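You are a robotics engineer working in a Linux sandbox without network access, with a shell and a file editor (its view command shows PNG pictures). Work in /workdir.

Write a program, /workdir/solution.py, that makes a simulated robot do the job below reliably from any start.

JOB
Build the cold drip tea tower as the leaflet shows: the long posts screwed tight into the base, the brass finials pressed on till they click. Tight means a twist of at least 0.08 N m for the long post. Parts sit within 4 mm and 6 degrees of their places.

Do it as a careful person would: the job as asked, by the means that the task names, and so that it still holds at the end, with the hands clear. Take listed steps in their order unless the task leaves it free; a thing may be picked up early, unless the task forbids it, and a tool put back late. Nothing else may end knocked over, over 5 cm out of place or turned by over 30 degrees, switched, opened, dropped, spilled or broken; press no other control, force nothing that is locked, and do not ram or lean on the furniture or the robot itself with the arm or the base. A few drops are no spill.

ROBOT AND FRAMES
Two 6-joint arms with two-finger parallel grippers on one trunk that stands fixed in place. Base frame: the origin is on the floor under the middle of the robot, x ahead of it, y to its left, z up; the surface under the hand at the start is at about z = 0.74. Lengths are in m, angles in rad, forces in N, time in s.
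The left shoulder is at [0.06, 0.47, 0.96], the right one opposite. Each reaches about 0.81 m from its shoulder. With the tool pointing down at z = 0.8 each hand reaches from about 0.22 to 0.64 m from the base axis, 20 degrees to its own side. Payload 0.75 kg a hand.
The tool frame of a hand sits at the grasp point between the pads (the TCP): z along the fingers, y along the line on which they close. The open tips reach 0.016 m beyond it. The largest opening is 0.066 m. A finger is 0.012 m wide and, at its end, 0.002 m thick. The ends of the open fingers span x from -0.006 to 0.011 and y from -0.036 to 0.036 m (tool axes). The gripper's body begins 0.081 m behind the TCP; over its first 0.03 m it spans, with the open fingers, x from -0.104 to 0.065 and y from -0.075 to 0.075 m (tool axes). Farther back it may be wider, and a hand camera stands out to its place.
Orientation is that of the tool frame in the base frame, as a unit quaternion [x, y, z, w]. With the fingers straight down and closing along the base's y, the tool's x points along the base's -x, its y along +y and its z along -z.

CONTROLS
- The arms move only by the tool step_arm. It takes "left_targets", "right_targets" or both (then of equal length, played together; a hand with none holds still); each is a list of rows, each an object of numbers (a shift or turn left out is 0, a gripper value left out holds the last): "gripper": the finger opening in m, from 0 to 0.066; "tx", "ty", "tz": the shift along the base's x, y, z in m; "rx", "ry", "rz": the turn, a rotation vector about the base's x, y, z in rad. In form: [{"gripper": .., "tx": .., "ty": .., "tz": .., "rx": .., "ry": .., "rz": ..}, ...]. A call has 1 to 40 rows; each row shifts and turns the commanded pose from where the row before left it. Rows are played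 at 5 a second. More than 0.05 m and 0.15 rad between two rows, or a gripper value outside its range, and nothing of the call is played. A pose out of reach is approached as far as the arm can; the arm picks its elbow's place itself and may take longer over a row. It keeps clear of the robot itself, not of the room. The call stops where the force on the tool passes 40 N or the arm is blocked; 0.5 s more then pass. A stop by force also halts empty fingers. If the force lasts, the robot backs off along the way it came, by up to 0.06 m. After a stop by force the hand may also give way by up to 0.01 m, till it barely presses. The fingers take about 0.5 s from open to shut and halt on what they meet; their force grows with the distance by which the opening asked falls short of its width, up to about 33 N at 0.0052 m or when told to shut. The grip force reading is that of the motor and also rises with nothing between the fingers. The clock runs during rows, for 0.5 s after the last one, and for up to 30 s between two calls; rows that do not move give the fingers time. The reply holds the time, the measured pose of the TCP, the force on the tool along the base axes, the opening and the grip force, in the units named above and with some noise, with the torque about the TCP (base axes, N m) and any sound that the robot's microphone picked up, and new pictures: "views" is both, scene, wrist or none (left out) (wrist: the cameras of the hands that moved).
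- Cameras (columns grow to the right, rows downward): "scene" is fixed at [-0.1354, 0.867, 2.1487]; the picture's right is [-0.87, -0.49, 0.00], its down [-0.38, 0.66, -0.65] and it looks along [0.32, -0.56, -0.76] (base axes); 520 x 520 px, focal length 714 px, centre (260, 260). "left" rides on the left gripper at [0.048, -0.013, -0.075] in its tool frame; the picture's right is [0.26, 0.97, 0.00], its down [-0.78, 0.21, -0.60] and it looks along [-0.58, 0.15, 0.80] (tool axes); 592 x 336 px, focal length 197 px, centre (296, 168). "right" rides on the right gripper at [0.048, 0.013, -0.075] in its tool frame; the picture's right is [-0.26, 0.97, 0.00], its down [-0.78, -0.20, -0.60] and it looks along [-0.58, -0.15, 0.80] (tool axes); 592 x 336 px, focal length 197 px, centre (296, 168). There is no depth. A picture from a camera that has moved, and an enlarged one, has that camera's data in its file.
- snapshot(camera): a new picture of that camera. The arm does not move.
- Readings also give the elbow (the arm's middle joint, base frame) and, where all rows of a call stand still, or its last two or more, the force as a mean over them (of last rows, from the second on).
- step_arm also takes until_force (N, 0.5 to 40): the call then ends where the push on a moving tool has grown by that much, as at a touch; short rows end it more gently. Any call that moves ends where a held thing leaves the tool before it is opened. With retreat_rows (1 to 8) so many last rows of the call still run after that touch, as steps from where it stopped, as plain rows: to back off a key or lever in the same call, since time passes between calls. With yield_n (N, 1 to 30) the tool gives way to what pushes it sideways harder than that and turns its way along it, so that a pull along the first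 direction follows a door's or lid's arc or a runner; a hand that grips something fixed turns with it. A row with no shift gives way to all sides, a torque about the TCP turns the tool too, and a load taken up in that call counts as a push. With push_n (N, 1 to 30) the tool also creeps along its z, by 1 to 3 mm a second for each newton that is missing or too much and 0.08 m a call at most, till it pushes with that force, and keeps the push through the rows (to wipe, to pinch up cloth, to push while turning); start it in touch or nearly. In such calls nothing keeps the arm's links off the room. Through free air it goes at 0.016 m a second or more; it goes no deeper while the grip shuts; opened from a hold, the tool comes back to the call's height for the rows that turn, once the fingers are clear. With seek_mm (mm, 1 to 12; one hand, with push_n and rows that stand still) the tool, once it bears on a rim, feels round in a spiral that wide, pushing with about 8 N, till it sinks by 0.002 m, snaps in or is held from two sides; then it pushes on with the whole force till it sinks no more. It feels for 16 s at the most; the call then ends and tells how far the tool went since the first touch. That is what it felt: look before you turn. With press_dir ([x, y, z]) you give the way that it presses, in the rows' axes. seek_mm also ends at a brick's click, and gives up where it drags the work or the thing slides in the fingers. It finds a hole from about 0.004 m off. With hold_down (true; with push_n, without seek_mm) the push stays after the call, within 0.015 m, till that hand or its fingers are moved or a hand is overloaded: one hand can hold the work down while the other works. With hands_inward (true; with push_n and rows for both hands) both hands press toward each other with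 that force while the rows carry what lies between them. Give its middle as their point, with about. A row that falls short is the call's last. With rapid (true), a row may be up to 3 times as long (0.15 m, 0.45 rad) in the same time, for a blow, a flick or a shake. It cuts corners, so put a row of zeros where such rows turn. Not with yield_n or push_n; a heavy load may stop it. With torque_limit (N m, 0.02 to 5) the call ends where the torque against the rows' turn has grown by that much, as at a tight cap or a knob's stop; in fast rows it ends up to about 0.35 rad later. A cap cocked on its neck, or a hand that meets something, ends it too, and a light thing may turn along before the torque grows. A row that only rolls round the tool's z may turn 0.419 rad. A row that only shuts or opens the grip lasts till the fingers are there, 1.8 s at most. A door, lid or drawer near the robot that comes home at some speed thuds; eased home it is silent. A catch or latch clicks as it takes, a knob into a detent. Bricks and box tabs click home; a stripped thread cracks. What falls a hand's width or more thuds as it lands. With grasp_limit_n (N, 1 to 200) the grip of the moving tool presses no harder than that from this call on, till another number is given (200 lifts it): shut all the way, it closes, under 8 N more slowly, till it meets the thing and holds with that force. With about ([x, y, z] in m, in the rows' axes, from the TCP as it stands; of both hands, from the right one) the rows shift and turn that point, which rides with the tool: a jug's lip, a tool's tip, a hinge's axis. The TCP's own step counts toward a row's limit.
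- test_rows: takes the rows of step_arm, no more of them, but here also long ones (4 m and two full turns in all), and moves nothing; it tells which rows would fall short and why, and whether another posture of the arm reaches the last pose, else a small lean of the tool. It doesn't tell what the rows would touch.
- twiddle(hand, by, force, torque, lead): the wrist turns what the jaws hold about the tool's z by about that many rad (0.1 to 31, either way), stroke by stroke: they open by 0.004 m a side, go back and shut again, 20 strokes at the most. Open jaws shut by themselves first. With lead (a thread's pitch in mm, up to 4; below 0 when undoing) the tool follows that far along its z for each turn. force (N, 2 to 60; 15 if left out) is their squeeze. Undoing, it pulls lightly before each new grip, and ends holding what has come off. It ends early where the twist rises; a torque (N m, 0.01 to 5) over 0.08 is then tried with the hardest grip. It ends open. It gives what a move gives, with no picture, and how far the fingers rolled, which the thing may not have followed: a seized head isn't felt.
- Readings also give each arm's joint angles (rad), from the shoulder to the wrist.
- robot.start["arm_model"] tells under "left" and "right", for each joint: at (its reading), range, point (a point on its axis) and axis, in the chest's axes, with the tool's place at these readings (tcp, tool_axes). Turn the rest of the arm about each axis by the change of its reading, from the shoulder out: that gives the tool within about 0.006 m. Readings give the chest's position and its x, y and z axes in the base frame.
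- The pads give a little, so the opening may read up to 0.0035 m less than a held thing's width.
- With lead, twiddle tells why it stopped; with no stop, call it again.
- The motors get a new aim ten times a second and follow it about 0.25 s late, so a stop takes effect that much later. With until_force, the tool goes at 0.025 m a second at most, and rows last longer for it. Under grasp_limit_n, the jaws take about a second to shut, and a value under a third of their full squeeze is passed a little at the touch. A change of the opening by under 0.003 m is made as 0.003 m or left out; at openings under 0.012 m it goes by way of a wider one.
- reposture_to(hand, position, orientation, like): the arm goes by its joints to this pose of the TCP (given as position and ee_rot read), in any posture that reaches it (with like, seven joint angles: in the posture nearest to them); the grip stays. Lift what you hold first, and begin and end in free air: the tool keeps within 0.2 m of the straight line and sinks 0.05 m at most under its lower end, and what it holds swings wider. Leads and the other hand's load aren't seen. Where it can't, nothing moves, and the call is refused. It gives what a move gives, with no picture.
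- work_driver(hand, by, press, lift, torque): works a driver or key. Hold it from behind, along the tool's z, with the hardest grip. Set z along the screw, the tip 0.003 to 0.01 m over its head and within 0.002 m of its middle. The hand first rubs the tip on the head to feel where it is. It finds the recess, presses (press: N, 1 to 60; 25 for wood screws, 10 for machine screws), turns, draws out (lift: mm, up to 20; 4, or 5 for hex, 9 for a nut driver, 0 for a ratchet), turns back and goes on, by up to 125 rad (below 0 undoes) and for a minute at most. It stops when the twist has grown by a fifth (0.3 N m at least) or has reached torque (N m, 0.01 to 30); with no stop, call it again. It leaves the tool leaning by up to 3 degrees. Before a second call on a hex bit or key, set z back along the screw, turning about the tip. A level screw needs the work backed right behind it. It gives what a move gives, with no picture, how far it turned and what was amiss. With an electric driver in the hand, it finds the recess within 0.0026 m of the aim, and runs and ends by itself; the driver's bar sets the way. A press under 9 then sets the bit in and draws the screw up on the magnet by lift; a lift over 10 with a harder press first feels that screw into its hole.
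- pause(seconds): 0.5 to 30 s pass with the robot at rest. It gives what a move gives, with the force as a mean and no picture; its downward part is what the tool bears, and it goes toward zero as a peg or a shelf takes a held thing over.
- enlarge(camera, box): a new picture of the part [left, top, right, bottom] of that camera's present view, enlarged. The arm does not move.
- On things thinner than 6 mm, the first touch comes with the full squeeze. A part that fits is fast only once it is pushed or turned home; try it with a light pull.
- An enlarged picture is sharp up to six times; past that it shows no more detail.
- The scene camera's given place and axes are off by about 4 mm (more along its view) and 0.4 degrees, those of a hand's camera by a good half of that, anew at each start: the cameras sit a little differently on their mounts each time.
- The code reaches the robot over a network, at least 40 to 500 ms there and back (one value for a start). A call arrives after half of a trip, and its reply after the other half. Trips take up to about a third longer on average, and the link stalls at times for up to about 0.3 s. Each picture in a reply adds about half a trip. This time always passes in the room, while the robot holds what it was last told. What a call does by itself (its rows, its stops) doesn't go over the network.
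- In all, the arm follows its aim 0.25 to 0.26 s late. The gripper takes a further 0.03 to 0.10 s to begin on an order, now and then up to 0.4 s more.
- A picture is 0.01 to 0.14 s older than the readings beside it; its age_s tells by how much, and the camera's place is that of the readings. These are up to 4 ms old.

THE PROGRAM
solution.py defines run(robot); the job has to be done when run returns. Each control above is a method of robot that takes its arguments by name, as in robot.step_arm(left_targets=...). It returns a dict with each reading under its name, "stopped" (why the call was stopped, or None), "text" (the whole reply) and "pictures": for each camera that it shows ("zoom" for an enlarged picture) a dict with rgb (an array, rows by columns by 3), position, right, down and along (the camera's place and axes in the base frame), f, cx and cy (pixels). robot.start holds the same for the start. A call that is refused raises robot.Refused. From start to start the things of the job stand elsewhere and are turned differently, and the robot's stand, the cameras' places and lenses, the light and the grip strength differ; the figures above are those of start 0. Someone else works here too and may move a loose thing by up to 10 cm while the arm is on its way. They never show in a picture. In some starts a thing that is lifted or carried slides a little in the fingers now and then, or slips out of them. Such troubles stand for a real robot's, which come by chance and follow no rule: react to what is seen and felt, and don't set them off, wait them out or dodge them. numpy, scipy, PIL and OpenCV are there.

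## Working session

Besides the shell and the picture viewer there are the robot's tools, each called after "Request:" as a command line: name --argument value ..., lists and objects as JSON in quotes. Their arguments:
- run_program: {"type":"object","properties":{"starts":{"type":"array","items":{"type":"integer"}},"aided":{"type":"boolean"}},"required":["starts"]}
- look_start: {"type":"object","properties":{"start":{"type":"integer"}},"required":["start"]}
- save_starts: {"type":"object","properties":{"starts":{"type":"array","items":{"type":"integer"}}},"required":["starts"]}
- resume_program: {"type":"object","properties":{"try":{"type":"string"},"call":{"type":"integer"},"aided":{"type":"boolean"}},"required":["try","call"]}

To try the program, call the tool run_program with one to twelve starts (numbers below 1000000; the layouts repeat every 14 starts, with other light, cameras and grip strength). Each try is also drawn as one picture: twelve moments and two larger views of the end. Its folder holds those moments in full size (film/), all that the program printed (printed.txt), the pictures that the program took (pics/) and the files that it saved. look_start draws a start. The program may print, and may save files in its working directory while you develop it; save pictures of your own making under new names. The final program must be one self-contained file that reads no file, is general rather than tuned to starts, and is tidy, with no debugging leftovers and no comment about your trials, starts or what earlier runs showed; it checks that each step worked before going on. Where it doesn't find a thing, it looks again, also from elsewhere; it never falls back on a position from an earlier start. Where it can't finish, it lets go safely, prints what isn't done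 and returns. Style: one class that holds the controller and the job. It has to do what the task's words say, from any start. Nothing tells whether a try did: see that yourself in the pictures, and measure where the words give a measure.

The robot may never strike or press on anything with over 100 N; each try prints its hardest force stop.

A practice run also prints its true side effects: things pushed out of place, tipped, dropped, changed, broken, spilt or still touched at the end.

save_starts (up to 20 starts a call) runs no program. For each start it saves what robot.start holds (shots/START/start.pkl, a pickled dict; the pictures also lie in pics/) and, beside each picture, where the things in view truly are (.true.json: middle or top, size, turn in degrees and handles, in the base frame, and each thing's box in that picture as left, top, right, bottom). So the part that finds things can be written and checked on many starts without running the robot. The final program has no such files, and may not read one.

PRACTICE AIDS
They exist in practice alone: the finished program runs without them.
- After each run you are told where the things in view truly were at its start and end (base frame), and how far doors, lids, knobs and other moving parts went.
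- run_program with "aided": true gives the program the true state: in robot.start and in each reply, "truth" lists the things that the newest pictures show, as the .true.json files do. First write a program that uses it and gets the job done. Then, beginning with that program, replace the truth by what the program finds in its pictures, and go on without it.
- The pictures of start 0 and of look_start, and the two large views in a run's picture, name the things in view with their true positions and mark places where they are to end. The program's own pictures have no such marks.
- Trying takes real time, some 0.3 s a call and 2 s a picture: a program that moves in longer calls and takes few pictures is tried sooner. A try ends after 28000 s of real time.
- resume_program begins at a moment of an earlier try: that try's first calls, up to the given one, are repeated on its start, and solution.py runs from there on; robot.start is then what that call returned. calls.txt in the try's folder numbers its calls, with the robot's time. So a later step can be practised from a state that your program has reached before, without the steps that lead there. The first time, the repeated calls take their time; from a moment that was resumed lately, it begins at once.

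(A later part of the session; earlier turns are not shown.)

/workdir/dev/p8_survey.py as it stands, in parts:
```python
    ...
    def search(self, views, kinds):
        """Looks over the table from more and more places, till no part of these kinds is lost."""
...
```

Request:
run_program --starts '[94,95,96,97,98,99,100,101,102,103]' --aided true

```text
start 94: the program ran to its end; ended at 1850 s after 965 calls; force stops 0; side effects: none; picture: runs/036_start94/film.png
truly, at the start (base frame, m): ring shelf middle [0.52, 0.215, 0.767], turned -90.0 degrees; ring shelf middle [0.34, 0.115, 0.767], turned -90.0 degrees; short post middle [0.47, -0.24, 0.802], turned -90.0 degrees; short post middle [0.47, -0.31, 0.802], turned -90.0 degrees; short post middle [0.47, -0.38, 0.802], turned -90.0 degrees; tea flask middle [0.33, -0.24, 0.795], turned -90.0 degrees; leaf glass middle [0.534, -0.491, 0.786], turned 83.0 degrees; water globe middle [0.347, -0.352, 0.813], turned 107.0 degrees; globe lid middle [0.277, -0.158, 0.765], turned -95.0 degrees; long post middle [0.565, -0.24, 0.836], turned 90.0 degrees; brass finial middle [0.384, 0.264, 0.763], turned 22.0 degrees; long post middle [0.565, -0.31, 0.836], turned 90.0 degrees; brass finial middle [0.463, 0.086, 0.763], turned -17.0 degrees; long post middle [0.565, -0.38, 0.836], turned 90.0 degrees; brass finial middle [0.505, 0.089, 0.763], turned 6.0 degrees; tower base middle [0.435, -0.09, 0.761], turned -90.0 degrees
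truly, at the end (base frame, m): ring shelf middle [0.431, -0.094, 0.993], turned -91.0 degrees; ring shelf middle [0.431, -0.093, 0.898], turned -92.0 degrees; short post middle [0.397, -0.15, 0.956], turned -72.0 degrees; short post middle [0.497, -0.096, 0.956], turned -100.0 degrees; tea flask middle [0.431, -0.093, 0.813], turned -21.0 degrees; leaf glass middle [0.432, -0.093, 0.909], turned 121.0 degrees; water globe middle [0.431, -0.093, 1.025], turned 56.0 degrees; globe lid middle [0.43, -0.094, 1.096], turned -158.0 degrees; long post middle [0.497, -0.095, 0.838], turned 109.0 degrees; brass finial middle [0.497, -0.096, 1.011], turned 91.0 degrees; long post middle [0.4, -0.036, 0.838], turned 118.0 degrees; brass finial middle [0.397, -0.15, 1.011], turned 2.0 degrees; long post middle [0.397, -0.15, 0.838], turned 95.0 degrees; brass finial middle [0.4, -0.036, 1.011], turned -36.0 degrees
The tower is built.

start 95: the program ran to its end; ended at 2711 s after 1257 calls; force stops 0; side effects: none; picture: runs/036_start95/film.png
truly, at the start (base frame, m): ring shelf middle [0.52, 0.315, 0.767], turned -90.0 degrees; ring shelf middle [0.34, 0.215, 0.767], turned -90.0 degrees; short post middle [0.47, -0.14, 0.802], turned -90.0 degrees; short post middle [0.47, -0.21, 0.802], turned -90.0 degrees; short post middle [0.47, -0.28, 0.802], turned -90.0 degrees; tea flask middle [0.282, -0.123, 0.795], turned 114.0 degrees; leaf glass middle [0.27, 0.006, 0.786], turned -51.0 degrees; water globe middle [0.295, -0.384, 0.813], turned -46.0 degrees; globe lid middle [0.575, -0.03, 0.765], turned -90.0 degrees; long post middle [0.565, -0.14, 0.836], turned 90.0 degrees; brass finial middle [0.493, 0.153, 0.763], turned -19.0 degrees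; long post middle [0.565, -0.21, 0.836], turned 90.0 degrees; brass finial middle [0.671, 0.176, 0.753], turned -21.0 degrees; long post middle [0.565, -0.28, 0.836], turned 90.0 degrees; brass finial middle [0.58, 0.055, 0.763], turned 90.0 degrees; tower base middle [0.435, 0.01, 0.761], turned -90.0 degrees
truly, at the end (base frame, m): ring shelf middle [0.436, 0.018, 0.993], turned -92.0 degrees; ring shelf middle [0.436, 0.018, 0.898], turned 148.0 degrees; short post middle [0.401, -0.038, 0.956], turned -81.0 degrees; short post middle [0.405, 0.077, 0.956], turned -100.0 degrees; short post middle [0.502, 0.016, 0.956], turned -113.0 degrees; leaf glass middle [0.435, 0.018, 0.909], turned -34.0 degrees; water globe middle [0.435, 0.017, 1.025], turned -89.0 degrees; globe lid middle [0.435, 0.017, 1.096], turned -50.0 degrees; brass finial middle [0.405, 0.077, 1.011], turned -19.0 degrees; brass finial middle [0.502, 0.016, 1.011], turned 64.0 degrees; long post middle [0.501, 0.016, 0.838], turned 86.0 degrees; brass finial middle [0.401, -0.038, 1.011], turned 86.0 degrees
Setback: the left arm was stopped in row 7 (left hand): the held thing left the tool; the commanded pose is now the measured one.
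Setback: the left arm finds no free way.
Setback: the left arm finds no free way.
Setback: the left arm finds no free way.
The tower is built.

start 96: the program ran to its end; ended at 1942 s after 1074 calls; force stops 0; side effects: none; picture: runs/036_start96/film.png
truly, at the start (base frame, m): ring shelf middle [0.57, 0.365, 0.767], turned -90.0 degrees; ring shelf middle [0.39, 0.265, 0.767], turned -90.0 degrees; short post middle [0.52, -0.09, 0.802], turned -90.0 degrees; short post middle [0.52, -0.16, 0.802], turned -90.0 degrees; short post middle [0.52, -0.23, 0.802], turned -90.0 degrees; tea flask middle [0.48, -0.364, 0.793], turned -138.0 degrees; leaf glass middle [0.395, -0.222, 0.786], turned 52.0 degrees; water globe middle [0.605, -0.317, 0.813], turned -85.0 degrees; globe lid middle [0.309, 0.021, 0.765], turned 110.0 degrees; long post middle [0.615, -0.09, 0.836], turned 90.0 degrees; brass finial middle [0.665, 0.208, 0.763], turned 23.0 degrees; long post middle [0.615, -0.16, 0.836], turned 90.0 degrees; brass finial middle [0.566, 0.19, 0.763], turned 99.0 degrees; long post middle [0.615, -0.23, 0.836], turned 90.0 degrees; brass finial middle [0.504, 0.248, 0.763], turned -63.0 degrees; wiper cage middle [0.52, -0.75, 0.775], turned -90.0 degrees
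truly, at the end (base frame, m): ring shelf middle [0.482, 0.063, 0.898], turned -89.0 degrees; ring shelf middle [0.481, 0.062, 0.993], turned -89.0 degrees; short post middle [0.548, 0.063, 0.956], turned -61.0 degrees; short post middle [0.45, 0.004, 0.956], turned -59.0 degrees; short post middle [0.447, 0.119, 0.956], turned -28.0 degrees; tea flask middle [0.481, 0.062, 0.813], turned -46.0 degrees; leaf glass middle [0.483, 0.062, 0.909], turned 122.0 degrees; water globe middle [0.48, 0.062, 1.025], turned -74.0 degrees; globe lid middle [0.48, 0.062, 1.096], turned 121.0 degrees; long post middle [0.448, 0.119, 0.838], turned 111.0 degrees; brass finial middle [0.45, 0.004, 1.011], turned -4.0 degrees; long post middle [0.548, 0.064, 0.838], turned 142.0 degrees; brass finial middle [0.447, 0.119, 1.011], turned 80.0 degrees; long post middle [0.45, 0.005, 0.838], turned 108.0 degrees; brass finial middle [0.548, 0.063, 1.011], turned -43.0 degrees
The tower is built.

start 97: the program ran to its end; ended at 2274 s after 1094 calls; force stops 0; side effects: none; picture: runs/036_start97/film.png
truly, at the start (base frame, m): ring shelf middle [0.52, 0.315, 0.767], turned -90.0 degrees; ring shelf middle [0.34, 0.215, 0.767], turned -90.0 degrees; short post middle [0.47, -0.14, 0.802], turned -90.0 degrees; short post middle [0.47, -0.21, 0.802], turned -90.0 degrees; short post middle [0.47, -0.28, 0.802], turned -90.0 degrees; tea flask middle [0.29, -0.184, 0.795], turned 18.0 degrees; leaf glass middle [0.641, -0.351, 0.781], turned -121.0 degrees; water globe middle [0.448, -0.391, 0.813], turned -139.0 degrees; globe lid middle [0.497, 0.181, 0.765], turned -90.0 degrees; long post middle [0.565, -0.14, 0.836], turned 90.0 degrees; brass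 finial middle [0.618, 0.183, 0.763], turned -7.0 degrees; long post middle [0.565, -0.21, 0.836], turned 90.0 degrees; brass finial middle [0.58, 0.115, 0.763], turned 90.0 degrees; long post middle [0.565, -0.28, 0.836], turned 90.0 degrees; brass finial middle [0.324, -0.023, 0.763], turned -136.0 degrees; tower base middle [0.435, 0.01, 0.761], turned -90.0 degrees
truly, at the end (base frame, m): ring shelf middle [0.434, 0.012, 0.898], turned -91.0 degrees; ring shelf middle [0.434, 0.012, 0.993], turned 28.0 degrees; short post middle [0.399, -0.044, 0.956], turned -81.0 degrees; short post middle [0.5, 0.011, 0.956], turned -42.0 degrees; short post middle [0.402, 0.07, 0.956], turned -13.0 degrees; tea flask middle [0.435, 0.012, 0.813], turned -14.0 degrees; leaf glass middle [0.436, 0.012, 0.909], turned -90.0 degrees; water globe middle [0.435, 0.011, 1.025], turned -41.0 degrees; globe lid middle [0.435, 0.011, 1.096], turned -93.0 degrees; long post middle [0.5, 0.011, 0.838], turned 113.0 degrees; brass finial middle [0.402, 0.07, 1.011], turned -28.0 degrees; long post middle [0.402, 0.07, 0.838], turned 139.0 degrees; brass finial middle [0.5, 0.011, 1.011], turned 97.0 degrees; long post middle [0.4, -0.044, 0.838], turned 118.0 degrees; brass finial middle [0.399, -0.044, 1.011], turned 172.0 degrees
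Setback: the flask is not where it was.
The tower is built.

start 98: the program ran to its end; ended at 1646 s after 930 calls; force stops 0; side effects: none; picture: runs/036_start98/film.png
truly, at the start (base frame, m): ring shelf middle [0.52, 0.215, 0.767], turned -90.0 degrees; ring shelf middle [0.34, 0.115, 0.767], turned -90.0 degrees; short post middle [0.47, -0.24, 0.802], turned -90.0 degrees; short post middle [0.47, -0.31, 0.802], turned -90.0 degrees; short post middle [0.47, -0.38, 0.802], turned -90.0 degrees; tea flask middle [0.469, -0.464, 0.795], turned -35.0 degrees; leaf glass middle [0.328, -0.265, 0.786], turned -173.0 degrees; water globe middle [0.35, -0.44, 0.817], turned -90.0 degrees; globe lid middle [0.595, 0.084, 0.765], turned 177.0 degrees; long post middle [0.565, -0.24, 0.836], turned 90.0 degrees; brass finial middle [0.473, 0.082, 0.763], turned -36.0 degrees; long post middle [0.565, -0.31, 0.836], turned 90.0 degrees; brass finial middle [0.406, 0.268, 0.763], turned -88.0 degrees; long post middle [0.565, -0.38, 0.836], turned 90.0 degrees; brass finial middle [0.287, -0.035, 0.763], turned 144.0 degrees; tower base middle [0.435, -0.09, 0.761], turned -90.0 degrees
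truly, at the end (base frame, m): ring shelf middle [0.431, -0.095, 0.993], turned -92.0 degrees; ring shelf middle [0.431, -0.095, 0.898], turned -91.0 degrees; short post middle [0.396, -0.151, 0.956], turned -81.0 degrees; short post middle [0.399, -0.038, 0.956], turned -94.0 degrees; short post middle [0.496, -0.097, 0.956], turned -111.0 degrees; tea flask middle [0.431, -0.097, 0.813], turned 14.0 degrees; leaf glass middle [0.43, -0.094, 0.909], turned 146.0 degrees; water globe middle [0.431, -0.096, 1.025], turned -120.0 degrees; globe lid middle [0.43, -0.096, 1.096], turned 146.0 degrees; long post middle [0.399, -0.038, 0.838], turned 118.0 degrees; brass finial middle [0.399, -0.038, 1.011], turned -17.0 degrees; long post middle [0.496, -0.097, 0.838], turned 100.0 degrees; brass finial middle [0.496, -0.097, 1.011], turned -28.0 degrees; long post middle [0.396, -0.152, 0.838], turned 129.0 degrees; brass finial middle [0.396, -0.151, 1.011], turned 114.0 degrees
The tower is built.

start 99: the program ran to its end; ended at 2218 s after 1182 calls; force stops 0; side effects: none; picture: runs/036_start99/film.png
truly, at the start (base frame, m): ring shelf middle [0.52, 0.315, 0.767], turned -90.0 degrees; ring shelf middle [0.34, 0.215, 0.767], turned -90.0 degrees; short post middle [0.47, -0.14, 0.802], turned -90.0 degrees; short post middle [0.47, -0.21, 0.802], turned -90.0 degrees; short post middle [0.47, -0.28, 0.802], turned -90.0 degrees; tea flask middle [0.32, -0.198, 0.795], turned 7.0 degrees; leaf glass middle [0.485, -0.367, 0.786], turned -18.0 degrees; water globe middle [0.35, -0.34, 0.817], turned -90.0 degrees; globe lid middle [0.298, 0.071, 0.765], turned 71.0 degrees; long post middle [0.565, -0.14, 0.836], turned 90.0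 degrees; brass finial middle [0.456, 0.199, 0.763], turned 82.0 degrees; long post middle [0.565, -0.21, 0.836], turned 90.0 degrees; brass finial middle [0.406, 0.335, 0.763], turned 83.0 degrees; long post middle [0.565, -0.28, 0.836], turned 90.0 degrees; brass finial middle [0.514, 0.15, 0.763], turned -148.0 degrees; wiper cage middle [0.47, -0.8, 0.775], turned -90.0 degrees
truly, at the end (base frame, m): ring shelf middle [0.432, 0.008, 0.898], turned -90.0 degrees; ring shelf middle [0.433, 0.007, 0.993], turned 30.0 degrees; short post middle [0.4, -0.049, 0.956], turned -77.0 degrees; short post middle [0.399, 0.065, 0.956], turned -18.0 degrees; tea flask middle [0.433, 0.009, 0.813], turned 76.0 degrees; leaf glass middle [0.433, 0.01, 0.909], turned -18.0 degrees; water globe middle [0.432, 0.007, 1.025], turned -14.0 degrees; globe lid middle [0.431, 0.007, 1.096], turned 102.0 degrees; long post middle [0.399, -0.049, 0.838], turned 106.0 degrees; brass finial middle [0.4, -0.049, 1.011], turned 85.0 degrees; long post middle [0.4, 0.065, 0.838], turned 99.0 degrees; brass finial middle [0.499, 0.008, 1.011], turned -23.0 degrees; long post middle [0.499, 0.008, 0.838], turned 89.0 degrees; brass finial middle [0.399, 0.065, 1.011], turned -156.0 degrees
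Setback: the left arm was stopped in row 7 (left hand): the held thing left the tool; the commanded pose is now the measured one.
Setback: the left arm was stopped in row 7 (left hand): the held thing left the tool; the commanded pose is now the measured one.
The tower is built.

start 100: the program ran to its end; ended at 1955 s after 1243 calls; force stops 0; side effects: none; picture: runs/036_start100/film.png
truly, at the start (base frame, m): ring shelf middle [0.57, 0.315, 0.767], turned -90.0 degrees; ring shelf middle [0.39, 0.215, 0.767], turned -90.0 degrees; short post middle [0.52, -0.14, 0.802], turned -90.0 degrees; short post middle [0.52, -0.21, 0.802], turned -90.0 degrees; short post middle [0.52, -0.28, 0.802], turned -90.0 degrees; tea flask middle [0.358, -0.16, 0.795], turned -166.0 degrees; leaf glass middle [0.517, -0.36, 0.786], turned 86.0 degrees; water globe middle [0.344, -0.413, 0.803], turned -109.0 degrees; globe lid middle [0.625, -0.03, 0.765], turned -90.0 degrees; long post middle [0.615, -0.14, 0.836], turned 90.0 degrees; brass finial middle [0.35, 0.053, 0.763], turned 49.0 degrees; long post middle [0.615, -0.21, 0.836], turned 90.0 degrees; brass finial middle [0.666, 0.165, 0.763], turned 161.0 degrees; long post middle [0.615, -0.28, 0.836], turned 90.0 degrees; brass finial middle [0.51, 0.148, 0.763], turned -174.0 degrees; tower base middle [0.485, 0.01, 0.761], turned -90.0 degrees
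truly, at the end (base frame, m): ring shelf middle [0.477, 0.007, 0.898], turned -94.0 degrees; ring shelf middle [0.477, 0.006, 0.993], turned -94.0 degrees; short post middle [0.44, -0.048, 0.956], turned -84.0 degrees; short post middle [0.448, 0.065, 0.956], turned -35.0 degrees; short post middle [0.544, 0.002, 0.956], turned -35.0 degrees; tea flask middle [0.479, 0.007, 0.813], turned 159.0 degrees; leaf glass middle [0.477, 0.007, 0.909], turned 81.0 degrees; water globe middle [0.478, 0.005, 1.025], turned -155.0 degrees; globe lid middle [0.476, 0.005, 1.096], turned 176.0 degrees; long post middle [0.441, -0.048, 0.838], turned 117.0 degrees; brass finial middle [0.44, -0.048, 1.011], turned 40.0 degrees; long post middle [0.449, 0.066, 0.838], turned 104.0 degrees; brass finial middle [0.544, 0.002, 1.011], turned 127.0 degrees; long post middle [0.544, 0.001, 0.838], turned 60.0 degrees; brass finial middle [0.448, 0.065, 1.011], turned -176.0 degrees
Setback: the flask is not where it was.
The tower is built.

start 101: the program ran to its end; ended at 2045 s after 1246 calls; force stops 0; side effects: none; picture: runs/036_start101/film.png
truly, at the start (base frame, m): ring shelf middle [0.57, 0.315, 0.767], turned -90.0 degrees; ring shelf middle [0.39, 0.215, 0.767], turned -90.0 degrees; short post middle [0.52, -0.14, 0.802], turned -90.0 degrees; short post middle [0.52, -0.21, 0.802], turned -90.0 degrees; short post middle [0.52, -0.28, 0.802], turned -90.0 degrees; tea flask middle [0.335, -0.013, 0.795], turned -65.0 degrees; leaf glass middle [0.583, -0.387, 0.786], turned 34.0 degrees; water globe middle [0.423, -0.21, 0.813], turned -170.0 degrees; globe lid middle [0.625, -0.03, 0.765], turned -90.0 degrees; long post middle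 [0.615, -0.14, 0.836], turned 90.0 degrees; brass finial middle [0.443, 0.329, 0.763], turned 5.0 degrees; long post middle [0.615, -0.21, 0.836], turned 90.0 degrees; brass finial middle [0.549, 0.145, 0.763], turned 26.0 degrees; long post middle [0.615, -0.28, 0.836], turned 90.0 degrees; brass finial middle [0.369, 0.089, 0.763], turned -168.0 degrees; tower base middle [0.485, 0.01, 0.761], turned -90.0 degrees
truly, at the end (base frame, m): ring shelf middle [0.479, 0.004, 0.898], turned -94.0 degrees; ring shelf middle [0.479, 0.004, 0.993], turned -94.0 degrees; short post middle [0.442, -0.051, 0.956], turned -95.0 degrees; short post middle [0.45, 0.064, 0.956], turned -93.0 degrees; short post middle [0.545, 0.0, 0.956], turned -111.0 degrees; tea flask middle [0.479, 0.006, 0.813], turned -88.0 degrees; leaf glass middle [0.48, 0.003, 0.909], turned 63.0 degrees; water globe middle [0.479, 0.002, 1.025], turned 157.0 degrees; globe lid middle [0.479, 0.002, 1.096], turned -82.0 degrees; long post middle [0.442, -0.05, 0.838], turned 129.0 degrees; brass finial middle [0.45, 0.064, 1.011], turned 41.0 degrees; brass finial middle [0.545, 0.0, 1.011], turned 43.0 degrees; brass finial middle [0.442, -0.051, 1.011], turned 169.0 degrees
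Setback: the flask can't be aimed at its place.
Setback: the right arm was stopped in row 8 (right hand): the held thing left the tool; the commanded pose is now the measured one.
The tower is built.

start 102: the program ran to its end; ended at 2279 s after 1209 calls; force stops 0; side effects: none; picture: runs/036_start102/film.png
truly, at the start (base frame, m): ring shelf middle [0.57, 0.215, 0.767], turned -90.0 degrees; ring shelf middle [0.39, 0.115, 0.767], turned -90.0 degrees; short post middle [0.52, -0.24, 0.802], turned -90.0 degrees; short post middle [0.52, -0.31, 0.802], turned -90.0 degrees; short post middle [0.52, -0.38, 0.802], turned -90.0 degrees; tea flask middle [0.335, -0.141, 0.795], turned 163.0 degrees; leaf glass middle [0.44, -0.354, 0.786], turned 24.0 degrees; water globe middle [0.328, -0.466, 0.813], turned 81.0 degrees; globe lid middle [0.538, 0.078, 0.765], turned -56.0 degrees; long post middle [0.615, -0.24, 0.836], turned 90.0 degrees; brass finial middle [0.656, 0.104, 0.763], turned -57.0 degrees; long post middle [0.615, -0.31, 0.836], turned 90.0 degrees; brass finial middle [0.359, -0.019, 0.763], turned 45.0 degrees; long post middle [0.615, -0.38, 0.836], turned 90.0 degrees; brass finial middle [0.656, -0.34, 0.763], turned 95.0 degrees; tower base middle [0.485, -0.09, 0.761], turned -90.0 degrees
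truly, at the end (base frame, m): ring shelf middle [0.478, -0.092, 0.993], turned -89.0 degrees; ring shelf middle [0.479, -0.091, 0.898], turned -89.0 degrees; short post middle [0.445, -0.034, 0.956], turned -80.0 degrees; short post middle [0.545, -0.091, 0.956], turned -98.0 degrees; tea flask middle [0.48, -0.091, 0.813], turned 149.0 degrees; leaf glass middle [0.481, -0.092, 0.909], turned 95.0 degrees; water globe middle [0.479, -0.092, 1.025], turned -168.0 degrees; globe lid middle [0.478, -0.091, 1.096], turned -45.0 degrees; long post middle [0.445, -0.035, 0.838], turned 121.0 degrees; brass finial middle [0.445, -0.035, 1.011], turned -72.0 degrees; long post middle [0.545, -0.091, 0.838], turned 111.0 degrees; brass finial middle [0.545, -0.091, 1.011], turned 67.0 degrees; long post middle [0.446, -0.149, 0.838], turned 143.0 degrees; brass finial middle [0.447, -0.149, 1.011], turned 118.0 degrees
Setback: the right arm was stopped in row 8 (right hand): the held thing left the tool; the commanded pose is now the measured one.
Setback: the shelf does not go in.
The tower is built.

start 103: the program ran to its end; ended at 1872 s after 1039 calls; force stops 0; side effects: none; picture: runs/036_start103/film.png
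truly, at the start (base frame, m): ring shelf middle [0.57, 0.365, 0.767], turned -90.0 degrees; ring shelf middle [0.39, 0.265, 0.767], turned -90.0 degrees; short post middle [0.52, -0.09, 0.802], turned -90.0 degrees; short post middle [0.52, -0.16, 0.802], turned -90.0 degrees; short post middle [0.52, -0.23, 0.802], turned -90.0 degrees; tea flask middle [0.33, 0.047, 0.795], turned -110.0 degrees; leaf glass middle [0.514, -0.321, 0.786], turned -82.0 degrees; water globe middle [0.379, -0.169, 0.813], turned -97.0 degrees; globe lid middle [0.35, -0.067, 0.765], turned -142.0 degrees; long post middle [0.615, -0.09, 0.836], turned 90.0 degrees; brass finial middle [0.664, 0.212, 0.763], turned 111.0 degrees; long post middle [0.615, -0.16, 0.836], turned 90.0 degrees; brass finial middle [0.502, 0.23, 0.763], turned 72.0 degrees; long post middle [0.615, -0.23, 0.836], turned 90.0 degrees; brass finial middle [0.574, 0.247, 0.763], turned -56.0 degrees; tower base middle [0.485, 0.06, 0.761], turned -90.0 degrees
truly, at the end (base frame, m): ring shelf middle [0.485, 0.063, 0.898], turned -89.0 degrees; ring shelf middle [0.486, 0.061, 0.993], turned -89.0 degrees; short post middle [0.454, 0.005, 0.956], turned -82.0 degrees; short post middle [0.451, 0.118, 0.956], turned -90.0 degrees; short post middle [0.552, 0.063, 0.956], turned -108.0 degrees; tea flask middle [0.486, 0.062, 0.813], turned -139.0 degrees; leaf glass middle [0.486, 0.063, 0.909], turned -91.0 degrees; water globe middle [0.485, 0.06, 1.025], turned -76.0 degrees; globe lid middle [0.485, 0.061, 1.096], turned -152.0 degrees; long post middle [0.451, 0.119, 0.838], turned 122.0 degrees; brass finial middle [0.454, 0.005, 1.011], turned 83.0 degrees; brass finial middle [0.552, 0.063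, 1.011], turned 92.0 degrees; long post middle [0.551, 0.063, 0.838], turned 82.0 degrees; brass finial middle [0.451, 0.118, 1.011], turned -74.0 degrees
The tower is built.
```

```bash
cd /workdir; for s in 94 95 96 97 98 99 100 101 102 103; do echo "== $s"; python3 - <<E
import re
out=[];cur=[]
L=open('runs/036_start$s/log.txt').read().split('\n')
for i,l in enumerate(L):
    if l.startswith('Y '):
        a=l.split()
        cur.append('%s:%s'%(a[1],'?' if 'None' in a else '%d'%((float(a[2])-float(a[3]))%360)))
    if l.strip().startswith('truth') and 'long post' in l and cur:
        m=re.search(r'\], (-?[\d.]+),',l); b=re.search(r'\], (-?[\d.]+),',L[i+1]) 
        print(' '.join(cur[-9:]),'| end',m and m.group(1),b and b.group(1)); cur=[]
E
done; grep -il "crack" runs/036_*/log.txt; cat runs/036_*/log.txt | grep -o "heard[^']*" | sed 's/[0-9.]//g' | sort | uniq -c | sort -rn | head
```

```text
== 94
22.3:8 25.1:215 27.9:201 30.7:201 | end 109.0 -91.0
20.4:157 22.7:35 25.0:274 27.2:209 29.5:209 | end 118.0 -91.0
20.8:96 23.7:290 26.7:186 29.7:186 | end 95.0 -92.0
== 95
23.0:297 24.1:237 25.1:187 26.2:178 27.2:178 28.3:178 29.3:178 30.4:178 31.4:178 | end 86.0 -92.0
22.0:23 24.4:240 26.9:189 29.3:189 31.8:189 | end 97.0 -92.0
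22.0:39 24.4:260 26.9:210 29.3:210 31.8:210 | end 118.0 -92.0
== 96
20.9:112 22.3:27 23.7:308 25.1:241 26.5:231 27.9:231 29.3:231 30.7:231 | end 142.0 -89.0
22.0:15 24.4:242 26.9:200 29.3:200 31.8:200 | end 111.0 -89.0
22.0:58 24.4:284 26.9:197 29.3:197 31.8:197 | end 108.0 -89.0
== 97
20.8:137 22.0:74 23.2:12 24.4:312 25.7:243 26.9:204 28.1:204 29.3:204 30.5:204 | end 113.0 -91.0
20.4:160 22.7:35 25.0:276 27.2:230 29.5:230 | end 139.0 -91.0
22.0:38 24.4:257 26.9:209 29.3:209 31.8:209 | end 118.0 -91.0
== 98
22.0:28 25.1:208 28.3:192 31.4:192 | end 101.0 -91.0
20.4:127 22.7:5 25.0:239 27.2:209 29.5:209 | end 118.0 -91.0
22.0:58 25.1:238 28.3:220 31.4:220 | end 129.0 -91.0
== 99
20.8:105 22.0:37 23.2:328 24.4:258 25.7:193 26.9:179 28.1:179 29.3:179 30.5:179 | end 89.0 -90.0
20.4:114 22.7:351 25.0:234 27.2:190 29.5:190 | end 100.0 -90.0
20.9:97 23.6:307 26.2:196 28.8:196 31.4:196 34.0:196 | end 106.0 -90.0
== 100
25.8:235 26.5:193 27.2:159 27.9:154 28.6:154 29.3:154 30.0:155 30.7:155 31.4:155 | end 60.0 -94.0
22.0:37 24.4:252 26.9:198 29.3:198 | end 104.0 -94.0
22.0:47 24.4:280 26.9:211 29.3:211 | end 117.0 -94.0
== 101
24.4:182 25.3:179 26.2:179 27.1:179 27.9:179 28.8:179 29.7:179 30.5:179 31.4:179 | end 85.0 -94.0
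20.4:122 22.7:353 25.0:222 27.2:199 29.5:199 | end 105.0 -94.0
22.3:36 25.1:238 27.9:223 30.7:223 | end 129.0 -94.0
== 102
20.4:136 22.7:14 25.0:247 27.2:200 29.5:201 | end 109.0 -92.0
20.9:89 23.0:328 25.1:211 27.2:211 29.3:211 | end 119.0 -92.0
22.0:48 25.1:232 28.3:232 31.4:232 | end 141.0 -91.0
== 103
20.8:164 22.0:102 23.2:44 24.4:343 25.7:276 26.9:204 28.1:171 29.3:171 30.5:171 | end 82.0 -89.0
20.4:212 22.7:93 25.0:333 27.2:217 29.5:212 31.8:212 | end 123.0 -89.0
22.0:56 24.4:281 26.9:185 29.3:185 31.8:185 | end 96.0 -89.0
     30 heard: snap
```

```bash
cd /workdir; for s in 95 97 99 100 101 102; do echo "== $s"; grep "^!\|found\|LOST\|retrace" runs/036_start$s/log.txt | cut -c1-170 | awk '!/search [0-9]+ t[0-9]?[0-9]?[0-9] \[.*,.*,/' ; done
```

```text
== 95
!! SETBACK 711 t1592 shelf the left arm was stopped in row 7 (left hand): the held thing left the tool; the commanded pose is now the measured one
!  search 726 t1616 ['shelf']
   found shelf (array([337.4, 221.3, 758.6]), array([  -0. ,    0.1, 1000. ])) 748 t1687
!  search 796 t1784 ['shelf']
   found shelf (array([508.6, 277.2, 766.9]), array([   2. , -145.4,  989.4])) 810 t1831
!! SETBACK 1015 t2239 finial the left arm finds no free way
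!! SETBACK 1018 t2259 finial the left arm finds no free way
!! SETBACK 1021 t2281 finial the left arm finds no free way
== 97
!! SETBACK 611 t1390 flask the flask is not where it was
!  search 625 t1419 ['flask']
   found flask (array([ 330. , -247.1,  794.8]), array([   0.,    0., 1000.])) 632 t1443
== 99
!! SETBACK 893 t1732 finial the left arm was stopped in row 7 (left hand): the held thing left the tool; the commanded pose is now the measured one
!  search 908 t1757 ['finial']
   found finial (array([461.2, 197.5, 762.3]), array([   0.,    0., 1000.])) 923 t1795
!! SETBACK 938 t1838 finial the left arm was stopped in row 7 (left hand): the held thing left the tool; the commanded pose is now the measured one
!  search 953 t1860 ['finial']
   found finial (array([473.6, 191.5, 762.5]), array([   0.,    0., 1000.])) 965 t1882
== 100
!  search 74 t178 ['flask']
!  refused 526 reposture_to was refused: it found no way there; nothing moved
!  refused 531 reposture_to was refused: it found no way there; nothing moved
!  refused 537 reposture_to was refused: it found no way there; nothing moved
!  refused 543 reposture_to was refused: it found no way there; nothing moved
!  refused 548 reposture_to was refused: it found no way there; nothing moved
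!  refused 553 reposture_to was refused: it found no way there; nothing moved
!  refused 558 reposture_to was refused: it found no way there; nothing moved
!  refused 563 reposture_to was refused: it found no way there; nothing moved
!  refused 568 reposture_to was refused: it found no way there; nothing moved
!  refused 573 reposture_to was refused: it found no way there; nothing moved
!  refused 578 reposture_to was refused: it found no way there; nothing moved
!  refused 583 reposture_to was refused: it found no way there; nothing moved
!  refused 588 reposture_to was refused: it found no way there; nothing moved
!! SETBACK 744 t1281 flask the flask is not where it was
!  search 758 t1305 ['flask']
   found flask (array([ 403.9, -227.4,  794.2]), array([   0.,    0., 1000.])) 765 t1324
== 101
   retrace [('base', 287, np.float64(0.45)), ('long post', 64, np.float64(0.72)), ('long post', 168, np.float64(0.69)), ('long post', 126, np.float64(0.77))] [0. 0. 0.]
   retrace [('base', 287, np.float64(0.45)), ('long post', 64, np.float64(0.72)), ('long post', 168, np.float64(0.69)), ('long post', 126, np.float64(0.77))] [0. 0. 0.]
   retrace [('base', 286, np.float64(0.42)), ('long post', 65, np.float64(0.68)), ('long post', 169, np.float64(0.7)), ('long post', 125, np.float64(0.73))] [ 0.   0.  22
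!! SETBACK 728 t1300 flask the flask can't be aimed at its place
   retrace [('base', 286, np.float64(0.42)), ('long post', 57, np.float64(1.0)), ('long post', 113, np.float64(0.75)), ('long post', 80, np.float64(0.95))] [  1.5   5.5 -
!! SETBACK 809 t1453 glass the right arm was stopped in row 8 (right hand): the held thing left the tool; the commanded pose is now the measured one
!  search 825 t1477 ['glass']
   found glass (array([ 581.9, -385.4,  785.5]), array([   0.,    0., 1000.])) 828 t1484
== 102
!! SETBACK 634 t1423 flask the right arm was stopped in row 8 (right hand): the held thing left the tool; the commanded pose is now the measured one
!  search 650 t1450 ['flask', 'finial']
   found flask (array([ 340.7, -135.6,  794.7]), array([   0.,    0., 1000.])) 657 t1470
   LOST finial None 657 t1470
   retrace [('base', 182, np.float64(0.8)), ('long post', 0, 0.0), ('long post', 172, np.float64(0.75)), ('long post', 270, np.float64(0.74))] [ 1.5  0.  22.7]
   retrace [('base', 182, np.float64(0.8)), ('long post', 0, 0.0), ('long post', 172, np.float64(0.75)), ('long post', 270, np.float64(0.74))] [ 1.5  0.  22.7]
   retrace [('base', 182, np.float64(0.8)), ('long post', 0, 0.0), ('long post', 172, np.float64(0.75)), ('long post', 270, np.float64(0.74))] [-1.5  0.   0. ]
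!! SETBACK 776 t1636 shelf the shelf does not go in
!  search 1078 t2088 ['finial']
   found finial (array([ 652. , -340.2,  763.1]), array([   8.7,   -2.4, 1000. ])) 1081 t2094
```

```bash
cd /workdir; grep -n -B14 -A16 "SETBACK 1015" runs/036_start95/log.txt | cut -c1-200; echo; grep -n -B14 -A18 "SETBACK 728" runs/036_start101/log.txt | cut -c1-200
```

```text
300-   984 t2153 shelf 153 0.85 [ -1.8   4.8 -26.7 -12.   -3.6 -29.5] F [ 2.1 -3.6 -0.6] w53.9
301-   987 t2156 shelf 164 0.88 [  0.1   0.3 -15.5  -1.3  -5.2   2.9] F [ 4.2 -4.7  0.8] w53.9
302-   990 t2160 shelf 170 0.86 [-0.8 -0.1 -9.7 -1.1 -4.3  1.1] F [ 3.  -4.5 -0.1] w53.9
303-   993 t2163 shelf 173 0.90 [  0.6  -0.8  -3.2  -1.  -10.    1.4] F [ 3.9 -3.6 -0.1] w53.9
304-   994 t2166 shelf 173 0.90 [13.5] F [ 3.9 -3.5 -0.1] w53.9
305-   995 t2168 shelf 173 0.90 [0.5] F [ 2.7 -4.   1.1] w53.9
306-   999 t2172 shelf 232 0.84 [ 0.4 -0.1 -0.2  2.3 -0.3  3.3] F [ 0.3 -0.4 -0.6] w65.7
307-   truth  shelf [([0.435, 0.018, 0.993], -92.0, 0, [0.988, 0.998])] est mid [435.7  24.9 993.2] z0 988.2 lean [0.3 2.3]
308-   truth  base [([0.435, 0.018, 0.761], -92.0, 0, [0.75, 0.772])] est mid [435.7  25.2 761. ] z0 750.1 lean [1.6 2.2]
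309-CKPT 1001 shelf True cpu 361 wall 3611 mem 348 t 2172.2
310-== plan finial : finial [676.7 183.4 764.3] left cost 8.1 tilt 0.60>0.32 cpu 52.8 t2172 [294.3 -91.4 761.4]
311-   1006 t2217 finial 53 1.00 [ 0.2 -1.2 -5.   0.1  4.5  0.2] F [0.7 0.1 0.5] w66.0
312-   1008 t2220 finial 53 1.00 [-0.5 -0.1  0.1 -0.3  1.2  0.8] F [-0.4  0.6 -0.1] w66.0
313-   1011 t2225 finial 53 1.00 [-0.2 -0.1  0.2 -3.6 -2.8 -5.3] F [-2.4  2.6  1.2] w36.9
314:!! SETBACK 1015 t2239 finial the left arm finds no free way
315-!! SETBACK 1018 t2259 finial the left arm finds no free way
316-!! SETBACK 1021 t2281 finial the left arm finds no free way
317-== plan finial : finial [293.5 -90.7 761.4] right cost 1.4 tilt 0.69>0.88 cpu 5.4 t2330 final
318-   1039 t2355 finial 40 0.82 [  1.    2.2  -1.8 -47.7   0.1  -5.2] F [ 0.6  0.3 -1. ] w36.9
319-   1042 t2358 finial 38 0.84 [  0.3  -0.2   0.  -17.4   0.  -10.4] F [0.5 0.1 1.9] w36.9
320-   1047 t2367 finial 38 0.84 [ -2.6  -2.6  -2.9  -2.1   1.2 -20.3] F [-0.7 -0.4 -2.3] w36.9
321-   1056 t2388 finial 43 0.88 [ -0.1  -0.2 -17.8 -12.8  -1.4   0. ] F [ 2.3  1.9 -0.5] w21.4
322-   1059 t2392 finial 42 0.81 [-0.1  0.7 -8.1 10.9  4.4 -0. ] F [1.  0.  0.8] w21.4
323-   1062 t2394 finial 40 0.82 [ 0.6  0.3 -1.7 11.9  4.  -0. ] F [-0.9 -0.5  0.5] w21.4
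324-   1063 t2397 finial 40 0.82 [1.2] F [-0.9 -0.5  1. ] w21.4
325-   1064 t2399 finial 40 0.82 [0.9] F [-0.2  0.   2.4] w21.4
326-   1065 t2400 finial 40 0.82 [ 6.  -0.6 -0.9 -0.6 -1.3 13.8 -2.9] F [-0.2 -0.1  8.6] w21.4
327-   1066 t2402 finial 40 0.82 [11.  -1.5 -1.6 -0.8 -4.3 19.9 -3.6] F [ 1.1  0.9 14.9] w21.4
328-  [1067 step_arm] None ['heard: snap']
329-   1067 t2403 finial 40 0.82 [16.  -1.8 -2.7 -1.5 -9.3 30.8 -5.5] F [ 1.1 -0.8 17.2] w21.4
330-   1072 t2409 finial 77 0.88 [-0.  -0.1 -0.4 -2.5  6.6  0. ] F [2.8 2.9 0.4] w37.5

213-   696 t1260 flask 90 0.93 [ 0.   1.7  0.3 -0.1 -0.7  0. ] F [ 0.  -0.7  0.6] w34.4
214-   698 t1262 flask 90 0.91 [ 0.1  0.1  0.2 -0.6 -0.8 -0.1] F [ 0.4 -0.4  0.6] w34.4
215-   700 t1265 flask 90 0.91 [-0.6  0.6  0.4  5.6 -1.6  0.5] F [-1.8  3.   1.1] w59.9
216-   709 t1281 flask 65 1.00 [  -1.2   -4.3 -169.     2.1   -8.6    0. ] F [ 0.8 -0.9 -1.3] w47.0
217-   712 t1287 flask 85 0.76 [  6.2  -1.9 -17.5 -17.7 -15.6   0. ] F [ 1.3 -0.6  0.6] w47.0
218-   715 t1289 flask 93 0.69 [  0.6  -1.1  -8.6 -10.7   1.3   0. ] F [ 1.7 -1.1  0. ] w47.0
219-   718 t1292 flask 100 0.68 [ -1.5   0.7  -7.8 -13.4   3.7   0. ] F [-2.1  2.6  4.1] w47.0
220-   retrace [('base', 287, np.float64(0.45)), ('long post', 64, np.float64(0.72)), ('long post', 168, np.float64(0.69)), ('long post', 126, np.float64(0.77))] [0. 0. 0.]
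221-   721 t1295 flask 100 0.71 [-0.8  1.4 -6.5 -6.3 -3.9  0. ] F [-2.2  3.   4.3] w47.0
222-   retrace [('base', 287, np.float64(0.45)), ('long post', 64, np.float64(0.72)), ('long post', 168, np.float64(0.69)), ('long post', 126, np.float64(0.77))] [0. 0. 0.]
223-   723 t1295 flask 101 0.71 [ -0.2   1.   -6.4  -9.8 -10.4   0. ] F [-2.2  3.   4.3] w47.0
224-   725 t1295 flask 102 0.67 [ -1.1   1.   -8.4 -13.4 -10.5   0. ] F [-2.2  3.   4.3] w47.0
225-   retrace [('base', 286, np.float64(0.42)), ('long post', 65, np.float64(0.68)), ('long post', 169, np.float64(0.7)), ('long post', 125, np.float64(0.73))] [ 0.   0.  22.7]
226-   728 t1300 flask 105 0.76 [-3.5  5.4 -4.4  7.6  9.  -0. ] F [ 2.9 -3.2  2.1] w47.0
227:!! SETBACK 728 t1300 flask the flask can't be aimed at its place
228-   738 t1347 flask 65 1.00 [  -2.7   -5.3 -166.6   17.7   -3.2    0. ] F [-3.   1.8 -1.9] w47.0
229-   retrace [('base', 286, np.float64(0.42)), ('long post', 57, np.float64(1.0)), ('long post', 113, np.float64(0.75)), ('long post', 80, np.float64(0.95))] [  1.5   5.5 -22.7]
230-   741 t1352 flask 112 0.89 [-1.9  8.7 -9.9 -1.7 19.2  0. ] F [-1.   1.6 -0.7] w47.0
231-   744 t1356 flask 102 0.96 [-2.7 -1.1 -5.5 -4.1  0.   0. ] F [ 3.4 -5.  -2.5] w47.0
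232-   747 t1358 flask 102 0.89 [  3.3  -2.    1.7  -8.4 -23.    0. ] F [-2.8  2.4 -0.5] w47.0
233-   750 t1360 flask 82 0.87 [ -1.9   2.4 -10.9   6.4  13.8  -0. ] F [ 2.8 -3.3 -3. ] w47.0
234-   753 t1362 flask 102 0.95 [ 1.3  0.5 -6.2  4.8  4.3 -0. ] F [-0.6  0.8 -0.1] w47.0
235-   754 t1365 flask 102 0.95 [1.1] F [0.6 0.5 0.5] w47.0
236-   755 t1366 flask 102 0.95 [-1.1] F [-0.4 -0.3  2.4] w47.0
237-   759 t1370 flask 180 0.93 [ 0.6 -2.1  0.2 -9.6  0.7  0. ] F [ 2.8 -4.  -0.2] w59.9
238-   truth  flask [([0.479, 0.006, 0.813], -88.0, 0, [0.768, 0.858])] est mid [482.    6.6 812.8] z0 767.8 lean [-0.7 -9.6]
239-   truth  base [([0.479, 0.004, 0.761], -94.0, 0, [0.75, 0.772])] est mid [482.6   5.  761. ] z0 750.0 lean [0.8 0.1]
240-CKPT 761 flask True cpu 220 wall 2577 mem 341 t 1369.6
241-== plan shelf : shelf [570.3 314.6 761.3] left cost 2.0 tilt 0.40>0.40 cpu 8.2 t1370 final
242-   766 t1387 shelf 121 0.81 [ 2.9  0.8  1.1 -1.  -0.   0.1] F [-0.5  0.8 -0.2] w65.9
243-   769 t1389 shelf 97 0.79 [ 0.1 -0.  -0.1  0.3  0.2 -0.9] F [ 0.2  1.  -0.7] w65.9
244-   772 t1394 shelf 97 0.79 [ 0.3  0.5 -0.5 -0.6  7.2  5.5] F [ 3.1 -0.3 -2.4] w65.9
245-   782 t1417 shelf 192 0.86 [  1.1   4.5 -24.6   3.2  -2.8  41.3] F [ 1.1 -2.2 -0.3] w52.9
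```

```bash
cd /workdir; grep -n -B42 -A14 "SETBACK 776" runs/036_start102/log.txt | cut -c1-190; cat dev/repro.py; ls runs/036_start101/*.png runs/036_start102/*.png | grep -i "set\|flask\|shelf"
```

```text
178-   688 t1524 flask 70 0.90 [  2.3  -0.1 -11.6  -0.4   1.5   0. ] F [ 3.   1.4 -2.4] w45.7
179-   691 t1527 flask 78 0.92 [ 1.2  2.1 -3.3  8.3  2.2 -0. ] F [-0.1 -1.  -0.3] w45.7
180-   694 t1529 flask 68 0.96 [ -0.7   0.6 -12.4  -2.    2.6   0. ] F [-0.4 -0.3 -3.2] w45.7
181-   697 t1531 flask 75 0.87 [ -2.   -1.6  -7.  -10.3   5.6   0. ] F [0.  0.6 0.2] w45.7
182-   700 t1534 flask 74 0.93 [ 1.3  1.2 -4.3  0.5 -7.2  0. ] F [-0.2 -0.7 -0.3] w45.7
183-   701 t1536 flask 74 0.93 [0.4] F [0.8 1.2 1.2] w45.7
184-   705 t1539 flask 169 0.99 [-2.8  0.8 -0.   9.8 19.  -0. ] F [ 0.4  1.  -1.9] w59.7
185-   truth  flask [([0.482, -0.092, 0.813], 147.0, 0, [0.768, 0.858])] est mid [480.2 -92.2 813. ] z0 768.0 lean [-19.    9.8]
186-   truth  base [([0.481, -0.092, 0.761], -91.0, 0, [0.75, 0.772])] est mid [478.3 -91.8 761.2] z0 750.2 lean [1.9 1.7]
187-CKPT 707 flask True cpu 440 wall 2723 mem 404 t 1539.3
188-== plan shelf : shelf [387.1 114.4 761.7] right cost 2.2 tilt 0.56>0.56 cpu 7.9 t1539 final
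189-   714 t1562 shelf 133 0.89 [-0.2  1.1 -0.3 -2.2  0.4  1.1] F [ 1.4  1.  -0.5] w65.6
190-   716 t1563 shelf 113 0.88 [-0.2  0.3 -0.1 -0.4 -0.   1.4] F [-2.7 -4.5  1.1] w65.6
191-   718 t1566 shelf 113 0.88 [ 0.1  0.1 -0.5  0.3  5.1 -0.9] F [-2.3 -4.4  1.2] w65.6
192-   726 t1583 shelf 205 0.95 [ -1.5  -4.1 -29.8 -57.9  18.3 -59. ] F [ 0.5 -0.5 -1.4] w53.9
193-   729 t1585 shelf 203 0.93 [ -1.3   1.4 -16.6   2.9   5.7   3.6] F [-3.6 -2.4 -1. ] w53.9
194-   732 t1587 shelf 205 0.95 [ 2.2  0.3 -8.1 -0.7 -5.6 -2.3] F [ 0.6 -0.3  0.3] w53.9
195-   735 t1589 shelf 205 0.93 [-0.3 -0.2 -6.4 -4.4  0.1  3.5] F [0.6 0.2 0. ] w53.9
196-   736 t1591 shelf 205 0.93 [19.1] F [ 0.   0.3 -0.3] w53.9
197-   737 t1594 shelf 205 0.93 [2.5] F [-3.5 -2.4  5.9] w53.9
198-   738 t1595 shelf 205 0.93 [2.4] F [0.4 1.4 5.9] w53.9
199-   739 t1596 shelf 205 0.93 [2.3] F [3.2 4.5 9.8] w53.9
200-   742 t1599 shelf 205 0.94 [  0.6   1.   -8.2  52.5 -40.1  -1.7] F [ 1.3  0.  -2.7] w53.9
201-   745 t1601 shelf 206 0.93 [-1.5  0.6 -5.3 -0.9  3.2  7. ] F [ 2.9  3.  -0.6] w53.9
202-   748 t1603 shelf 206 0.94 [-0.3  0.9 -0.9 -2.  -2.2 -1.5] F [ 0.   0.4 -0.4] w53.9
203-   749 t1604 shelf 206 0.94 [19.3] F [0.  0.9 0.9] w53.9
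204-   750 t1607 shelf 206 0.94 [2.3] F [-3.8 -2.   7. ] w53.9
205-   751 t1608 shelf 206 0.94 [2.] F [0.5 2.6 3.8] w53.7
206-   752 t1609 shelf 206 0.94 [2.] F [ 3.3  3.9 10.2] w53.7
207-   755 t1612 shelf 206 0.94 [  0.3   1.1  -9.9  35.7 -41.4   7.3] F [-0.6 -0.3 -2.9] w53.7
208-   758 t1614 shelf 206 0.94 [-0.2 -0.8 -4.  -0.4  1.3 -6.1] F [ 4.   2.3 -1.1] w53.7
209-   759 t1616 shelf 206 0.94 [17.2] F [ 0.6  0.  -0.1] w53.7
210-   760 t1618 shelf 206 0.94 [2.9] F [-3.3 -1.   5.1] w53.7
211-   761 t1619 shelf 206 0.94 [2.4] F [3.1 4.8 4.9] w53.7
212-   762 t1620 shelf 206 0.94 [2.4] F [2.8 5.6 7.4] w53.7
213-   765 t1623 shelf 203 0.91 [  0.4   1.2 -11.1  48.6 -43.2   8.2] F [-0.3  0.5 -2.7] w53.6
214-   768 t1625 shelf 204 0.89 [-3.8  4.6 -6.5 -1.9  1.1  7.2] F [ 3.8  2.3 -0.3] w53.6
215-   771 t1627 shelf 205 0.91 [-0.5  0.4 -2.1 -4.7  2.2  0.2] F [ 0.6 -0.2 -0.9] w53.6
216-   772 t1629 shelf 205 0.91 [19.] F [ 0.6  0.1 -0.7] w53.6
217-   773 t1631 shelf 205 0.91 [2.6] F [-1.7 -1.9  6.4] w53.6
218-   774 t1632 shelf 205 0.91 [2.6] F [-0.4  0.6  5.1] w53.6
219-   775 t1633 shelf 205 0.91 [2.5] F [2.3 4.4 7.1] w53.6
220:!! SETBACK 776 t1636 shelf the shelf does not go in
221-   785 t1654 shelf 192 0.91 [  0.3   2.  -24.5 -11.2   6.5  10.2] F [ 1.9  1.8 -1.8] w53.6
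222-   788 t1656 shelf 181 0.93 [  1.3   0.6 -17.4   6.1   0.1  -3.9] F [-2.8 -2.9 -1.3] w53.6
223-   791 t1658 shelf 182 0.89 [ -0.2  -1.  -10.8  -3.4   3.7   3.4] F [ 1.   0.4 -0.1] w53.6
224-   794 t1660 shelf 178 0.89 [-0.8 -0.6 -5.3  2.2  4.8  0.4] F [ 0.7 -0.8  0.1] w53.6
225-   795 t1661 shelf 178 0.89 [17.9] F [0.6 0.1 0.7] w53.6
226-   796 t1664 shelf 178 0.89 [-0.4] F [-1.7 -0.1  3.1] w53.6
227-   800 t1667 shelf 242 0.83 [-0.9 -0.3 -0.2  0.9  1.7 -0.4] F [-0.3  0.9 -2.9] w65.6
228-   truth  shelf [([0.479, -0.091, 0.898], -89.0, 0, [0.893, 0.903])] est mid [478.7 -91.3 898.2] z0 893.2 lean [-1.7  0.9]
229-   truth  base [([0.479, -0.092, 0.761], -89.0, 0, [0.75, 0.772])] est mid [477.8 -91.6 761.2] z0 750.2 lean [1.8 1.8]
230-CKPT 802 shelf True cpu 458 wall 2915 mem 404 t 1666.6
231-== plan glass : glass [ 436.9 -354.2  750.7] right cost 1.0 tilt 0.72>0.72 cpu 0.9 t1667 final
232-   807 t1679 glass 223 0.70 [ 0.7  1.  -0.4  1.   4.9 -0.1] F [ 0.7 -0.1 -0.8] w65.6
233-   810 t1682 glass 222 0.80 [-0.3  0.2  0.   0.7  1.  -0.7] F [ 1.6  1.2 -1.9] w65.6
234-   812 t1685 glass 222 0.80 [ 0.1  0.9 -0.  -8.2 -0.  -5.4] F [0.2 1.3 0.2] w65.6
import subprocess,pickle,json,os,glob,sys
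subprocess.run('cd /workdir/dev; cat p0_math.py p1_shapes.py p2_vision.py p3_ctl.py p[4-8]_*.py dbg.py > /tmp/build_%d.py'%os.getpid(),shell=True,check=True)
exec(compile(open('/tmp/build_%d.py'%os.getpid()).read(),'/tmp/build_%d.py'%os.getpid(),'exec'))
def L(*a): print(*a)
def state(run,ck,call=None):
    """world of checkpoint ck, arms as after that call"""
    run='/workdir/runs/'+run; C=pickle.load(open(run+'/calls.pkl','rb')); call=call or ck
    while 'left_position' not in C[call-1][2]: call-=1
    b=Dev.resume(Record(start=C[call-1][2]),run+'/ck_%d.pkl'%ck); b.C=C; return b
from PIL import Image
def picture(run,call):
    f=pickle.load(open('/workdir/looks/%s/files.pkl'%run,'rb'))[call]; d=json.load(open(f)); d['rgb']=np.array(Image.open(f[:-4]+'png').convert('RGB')); return d
def at(b,call):
    while 'left_position' not in b.C[call-1][2]: call-=1
    b.take_in(b.C[call-1][2])
def view_at(b,run,call):
    at(b,call); name=b.C[call-1][1]['camera']; v=make_view(picture(run,call),b.scene if name=='scene' else b.camera_of(b.left if name=='left' else b.right)); b.mask_robot(v); return v
def overview_at(b,run,call):
    at(b,call); T=[[picture(run,call+2*i+j) for j in (0,1)] for i in (0,1)]
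    v=make_view({**T[0][0],'rgb':np.vstack([np.hstack([t['rgb'] for t in r]) for r in T])},b.scene); b.mask_robot(v); return v
def index_pictures(run):
    R='/workdir/runs/'+run
    fs=sorted([f for f in glob.glob(R+'/pics/*.png') if not os.path.basename(f).startswith('000')],key=lambda f:int(os.path.basename(f).split('_')[0]))
    C=pickle.load(open(R+'/calls.pkl','rb')); calls=[i+1 for i,c in enumerate(C) if 'camera' in c[1]]; assert len(calls)==len(fs)
    m={k:v[:-3]+'json' for k,v in zip(calls,fs)}; os.makedirs('/workdir/looks/'+run,exist_ok=True); pickle.dump(m,open('/workdir/looks/%s/files.pkl'%run,'wb')); return m
def last_ck(run,call): return max(k for k in (int(f.split('_')[-1][:-4]) for f in glob.glob('/workdir/runs/%s/ck_*.pkl'%run)) if k<=call)
runs/036_start101/d0728_013_rightset.png
runs/036_start101/d0728_014_leftset.png
runs/036_start101/d0728_015_rightset.png
runs/036_start101/d0753_016_leftaimflask.png
runs/036_start101/d0753_017_rightaimflask.png
runs/036_start101/d0759_018_leftconfflask.png
runs/036_start101/d0759_019_rightconfflask.png
runs/036_start101/d0788_020_leftaimshelf.png
runs/036_start101/d0788_021_rightaimshelf.png
runs/036_start101/d0794_022_leftconfshelf.png
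runs/036_start101/d0794_023_rightconfshelf.png
runs/036_start101/d0809_024_rightset.png
runs/036_start101/d1001_041_leftaimshelf.png
runs/036_start101/d1001_042_rightaimshelf.png
runs/036_start101/d1007_043_leftconfshelf.png
runs/036_start101/d1007_044_rightconfshelf.png
runs/036_start102/d0634_013_rightset.png
runs/036_start102/d0700_014_rightaimflask.png
runs/036_start102/d0700_015_leftaimflask.png
runs/036_start102/d0705_016_rightconfflask.png
runs/036_start102/d0705_017_leftconfflask.png
runs/036_start102/d0735_018_rightaimshelf.png
runs/036_start102/d0735_019_leftaimshelf.png
runs/036_start102/d0748_020_rightaimshelf.png
runs/036_start102/d0748_021_leftaimshelf.png
runs/036_start102/d0758_022_rightaimshelf.png
runs/036_start102/d0758_023_leftaimshelf.png
runs/036_start102/d0771_024_rightaimshelf.png
runs/036_start102/d0771_025_leftaimshelf.png
runs/036_start102/d0776_026_leftset.png
runs/036_start102/d0776_027_rightset.png
runs/036_start102/d0776_028_leftset.png
runs/036_start102/d0794_029_rightaimshelf.png
runs/036_start102/d0794_030_leftaimshelf.png
runs/036_start102/d0800_031_rightconfshelf.png
runs/036_start102/d0800_032_leftconfshelf.png
runs/036_start102/d0977_049_leftaimshelf.png
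runs/036_start102/d0977_050_rightaimshelf.png
runs/036_start102/d0983_051_leftconfshelf.png
runs/036_start102/d0983_052_rightconfshelf.png
```

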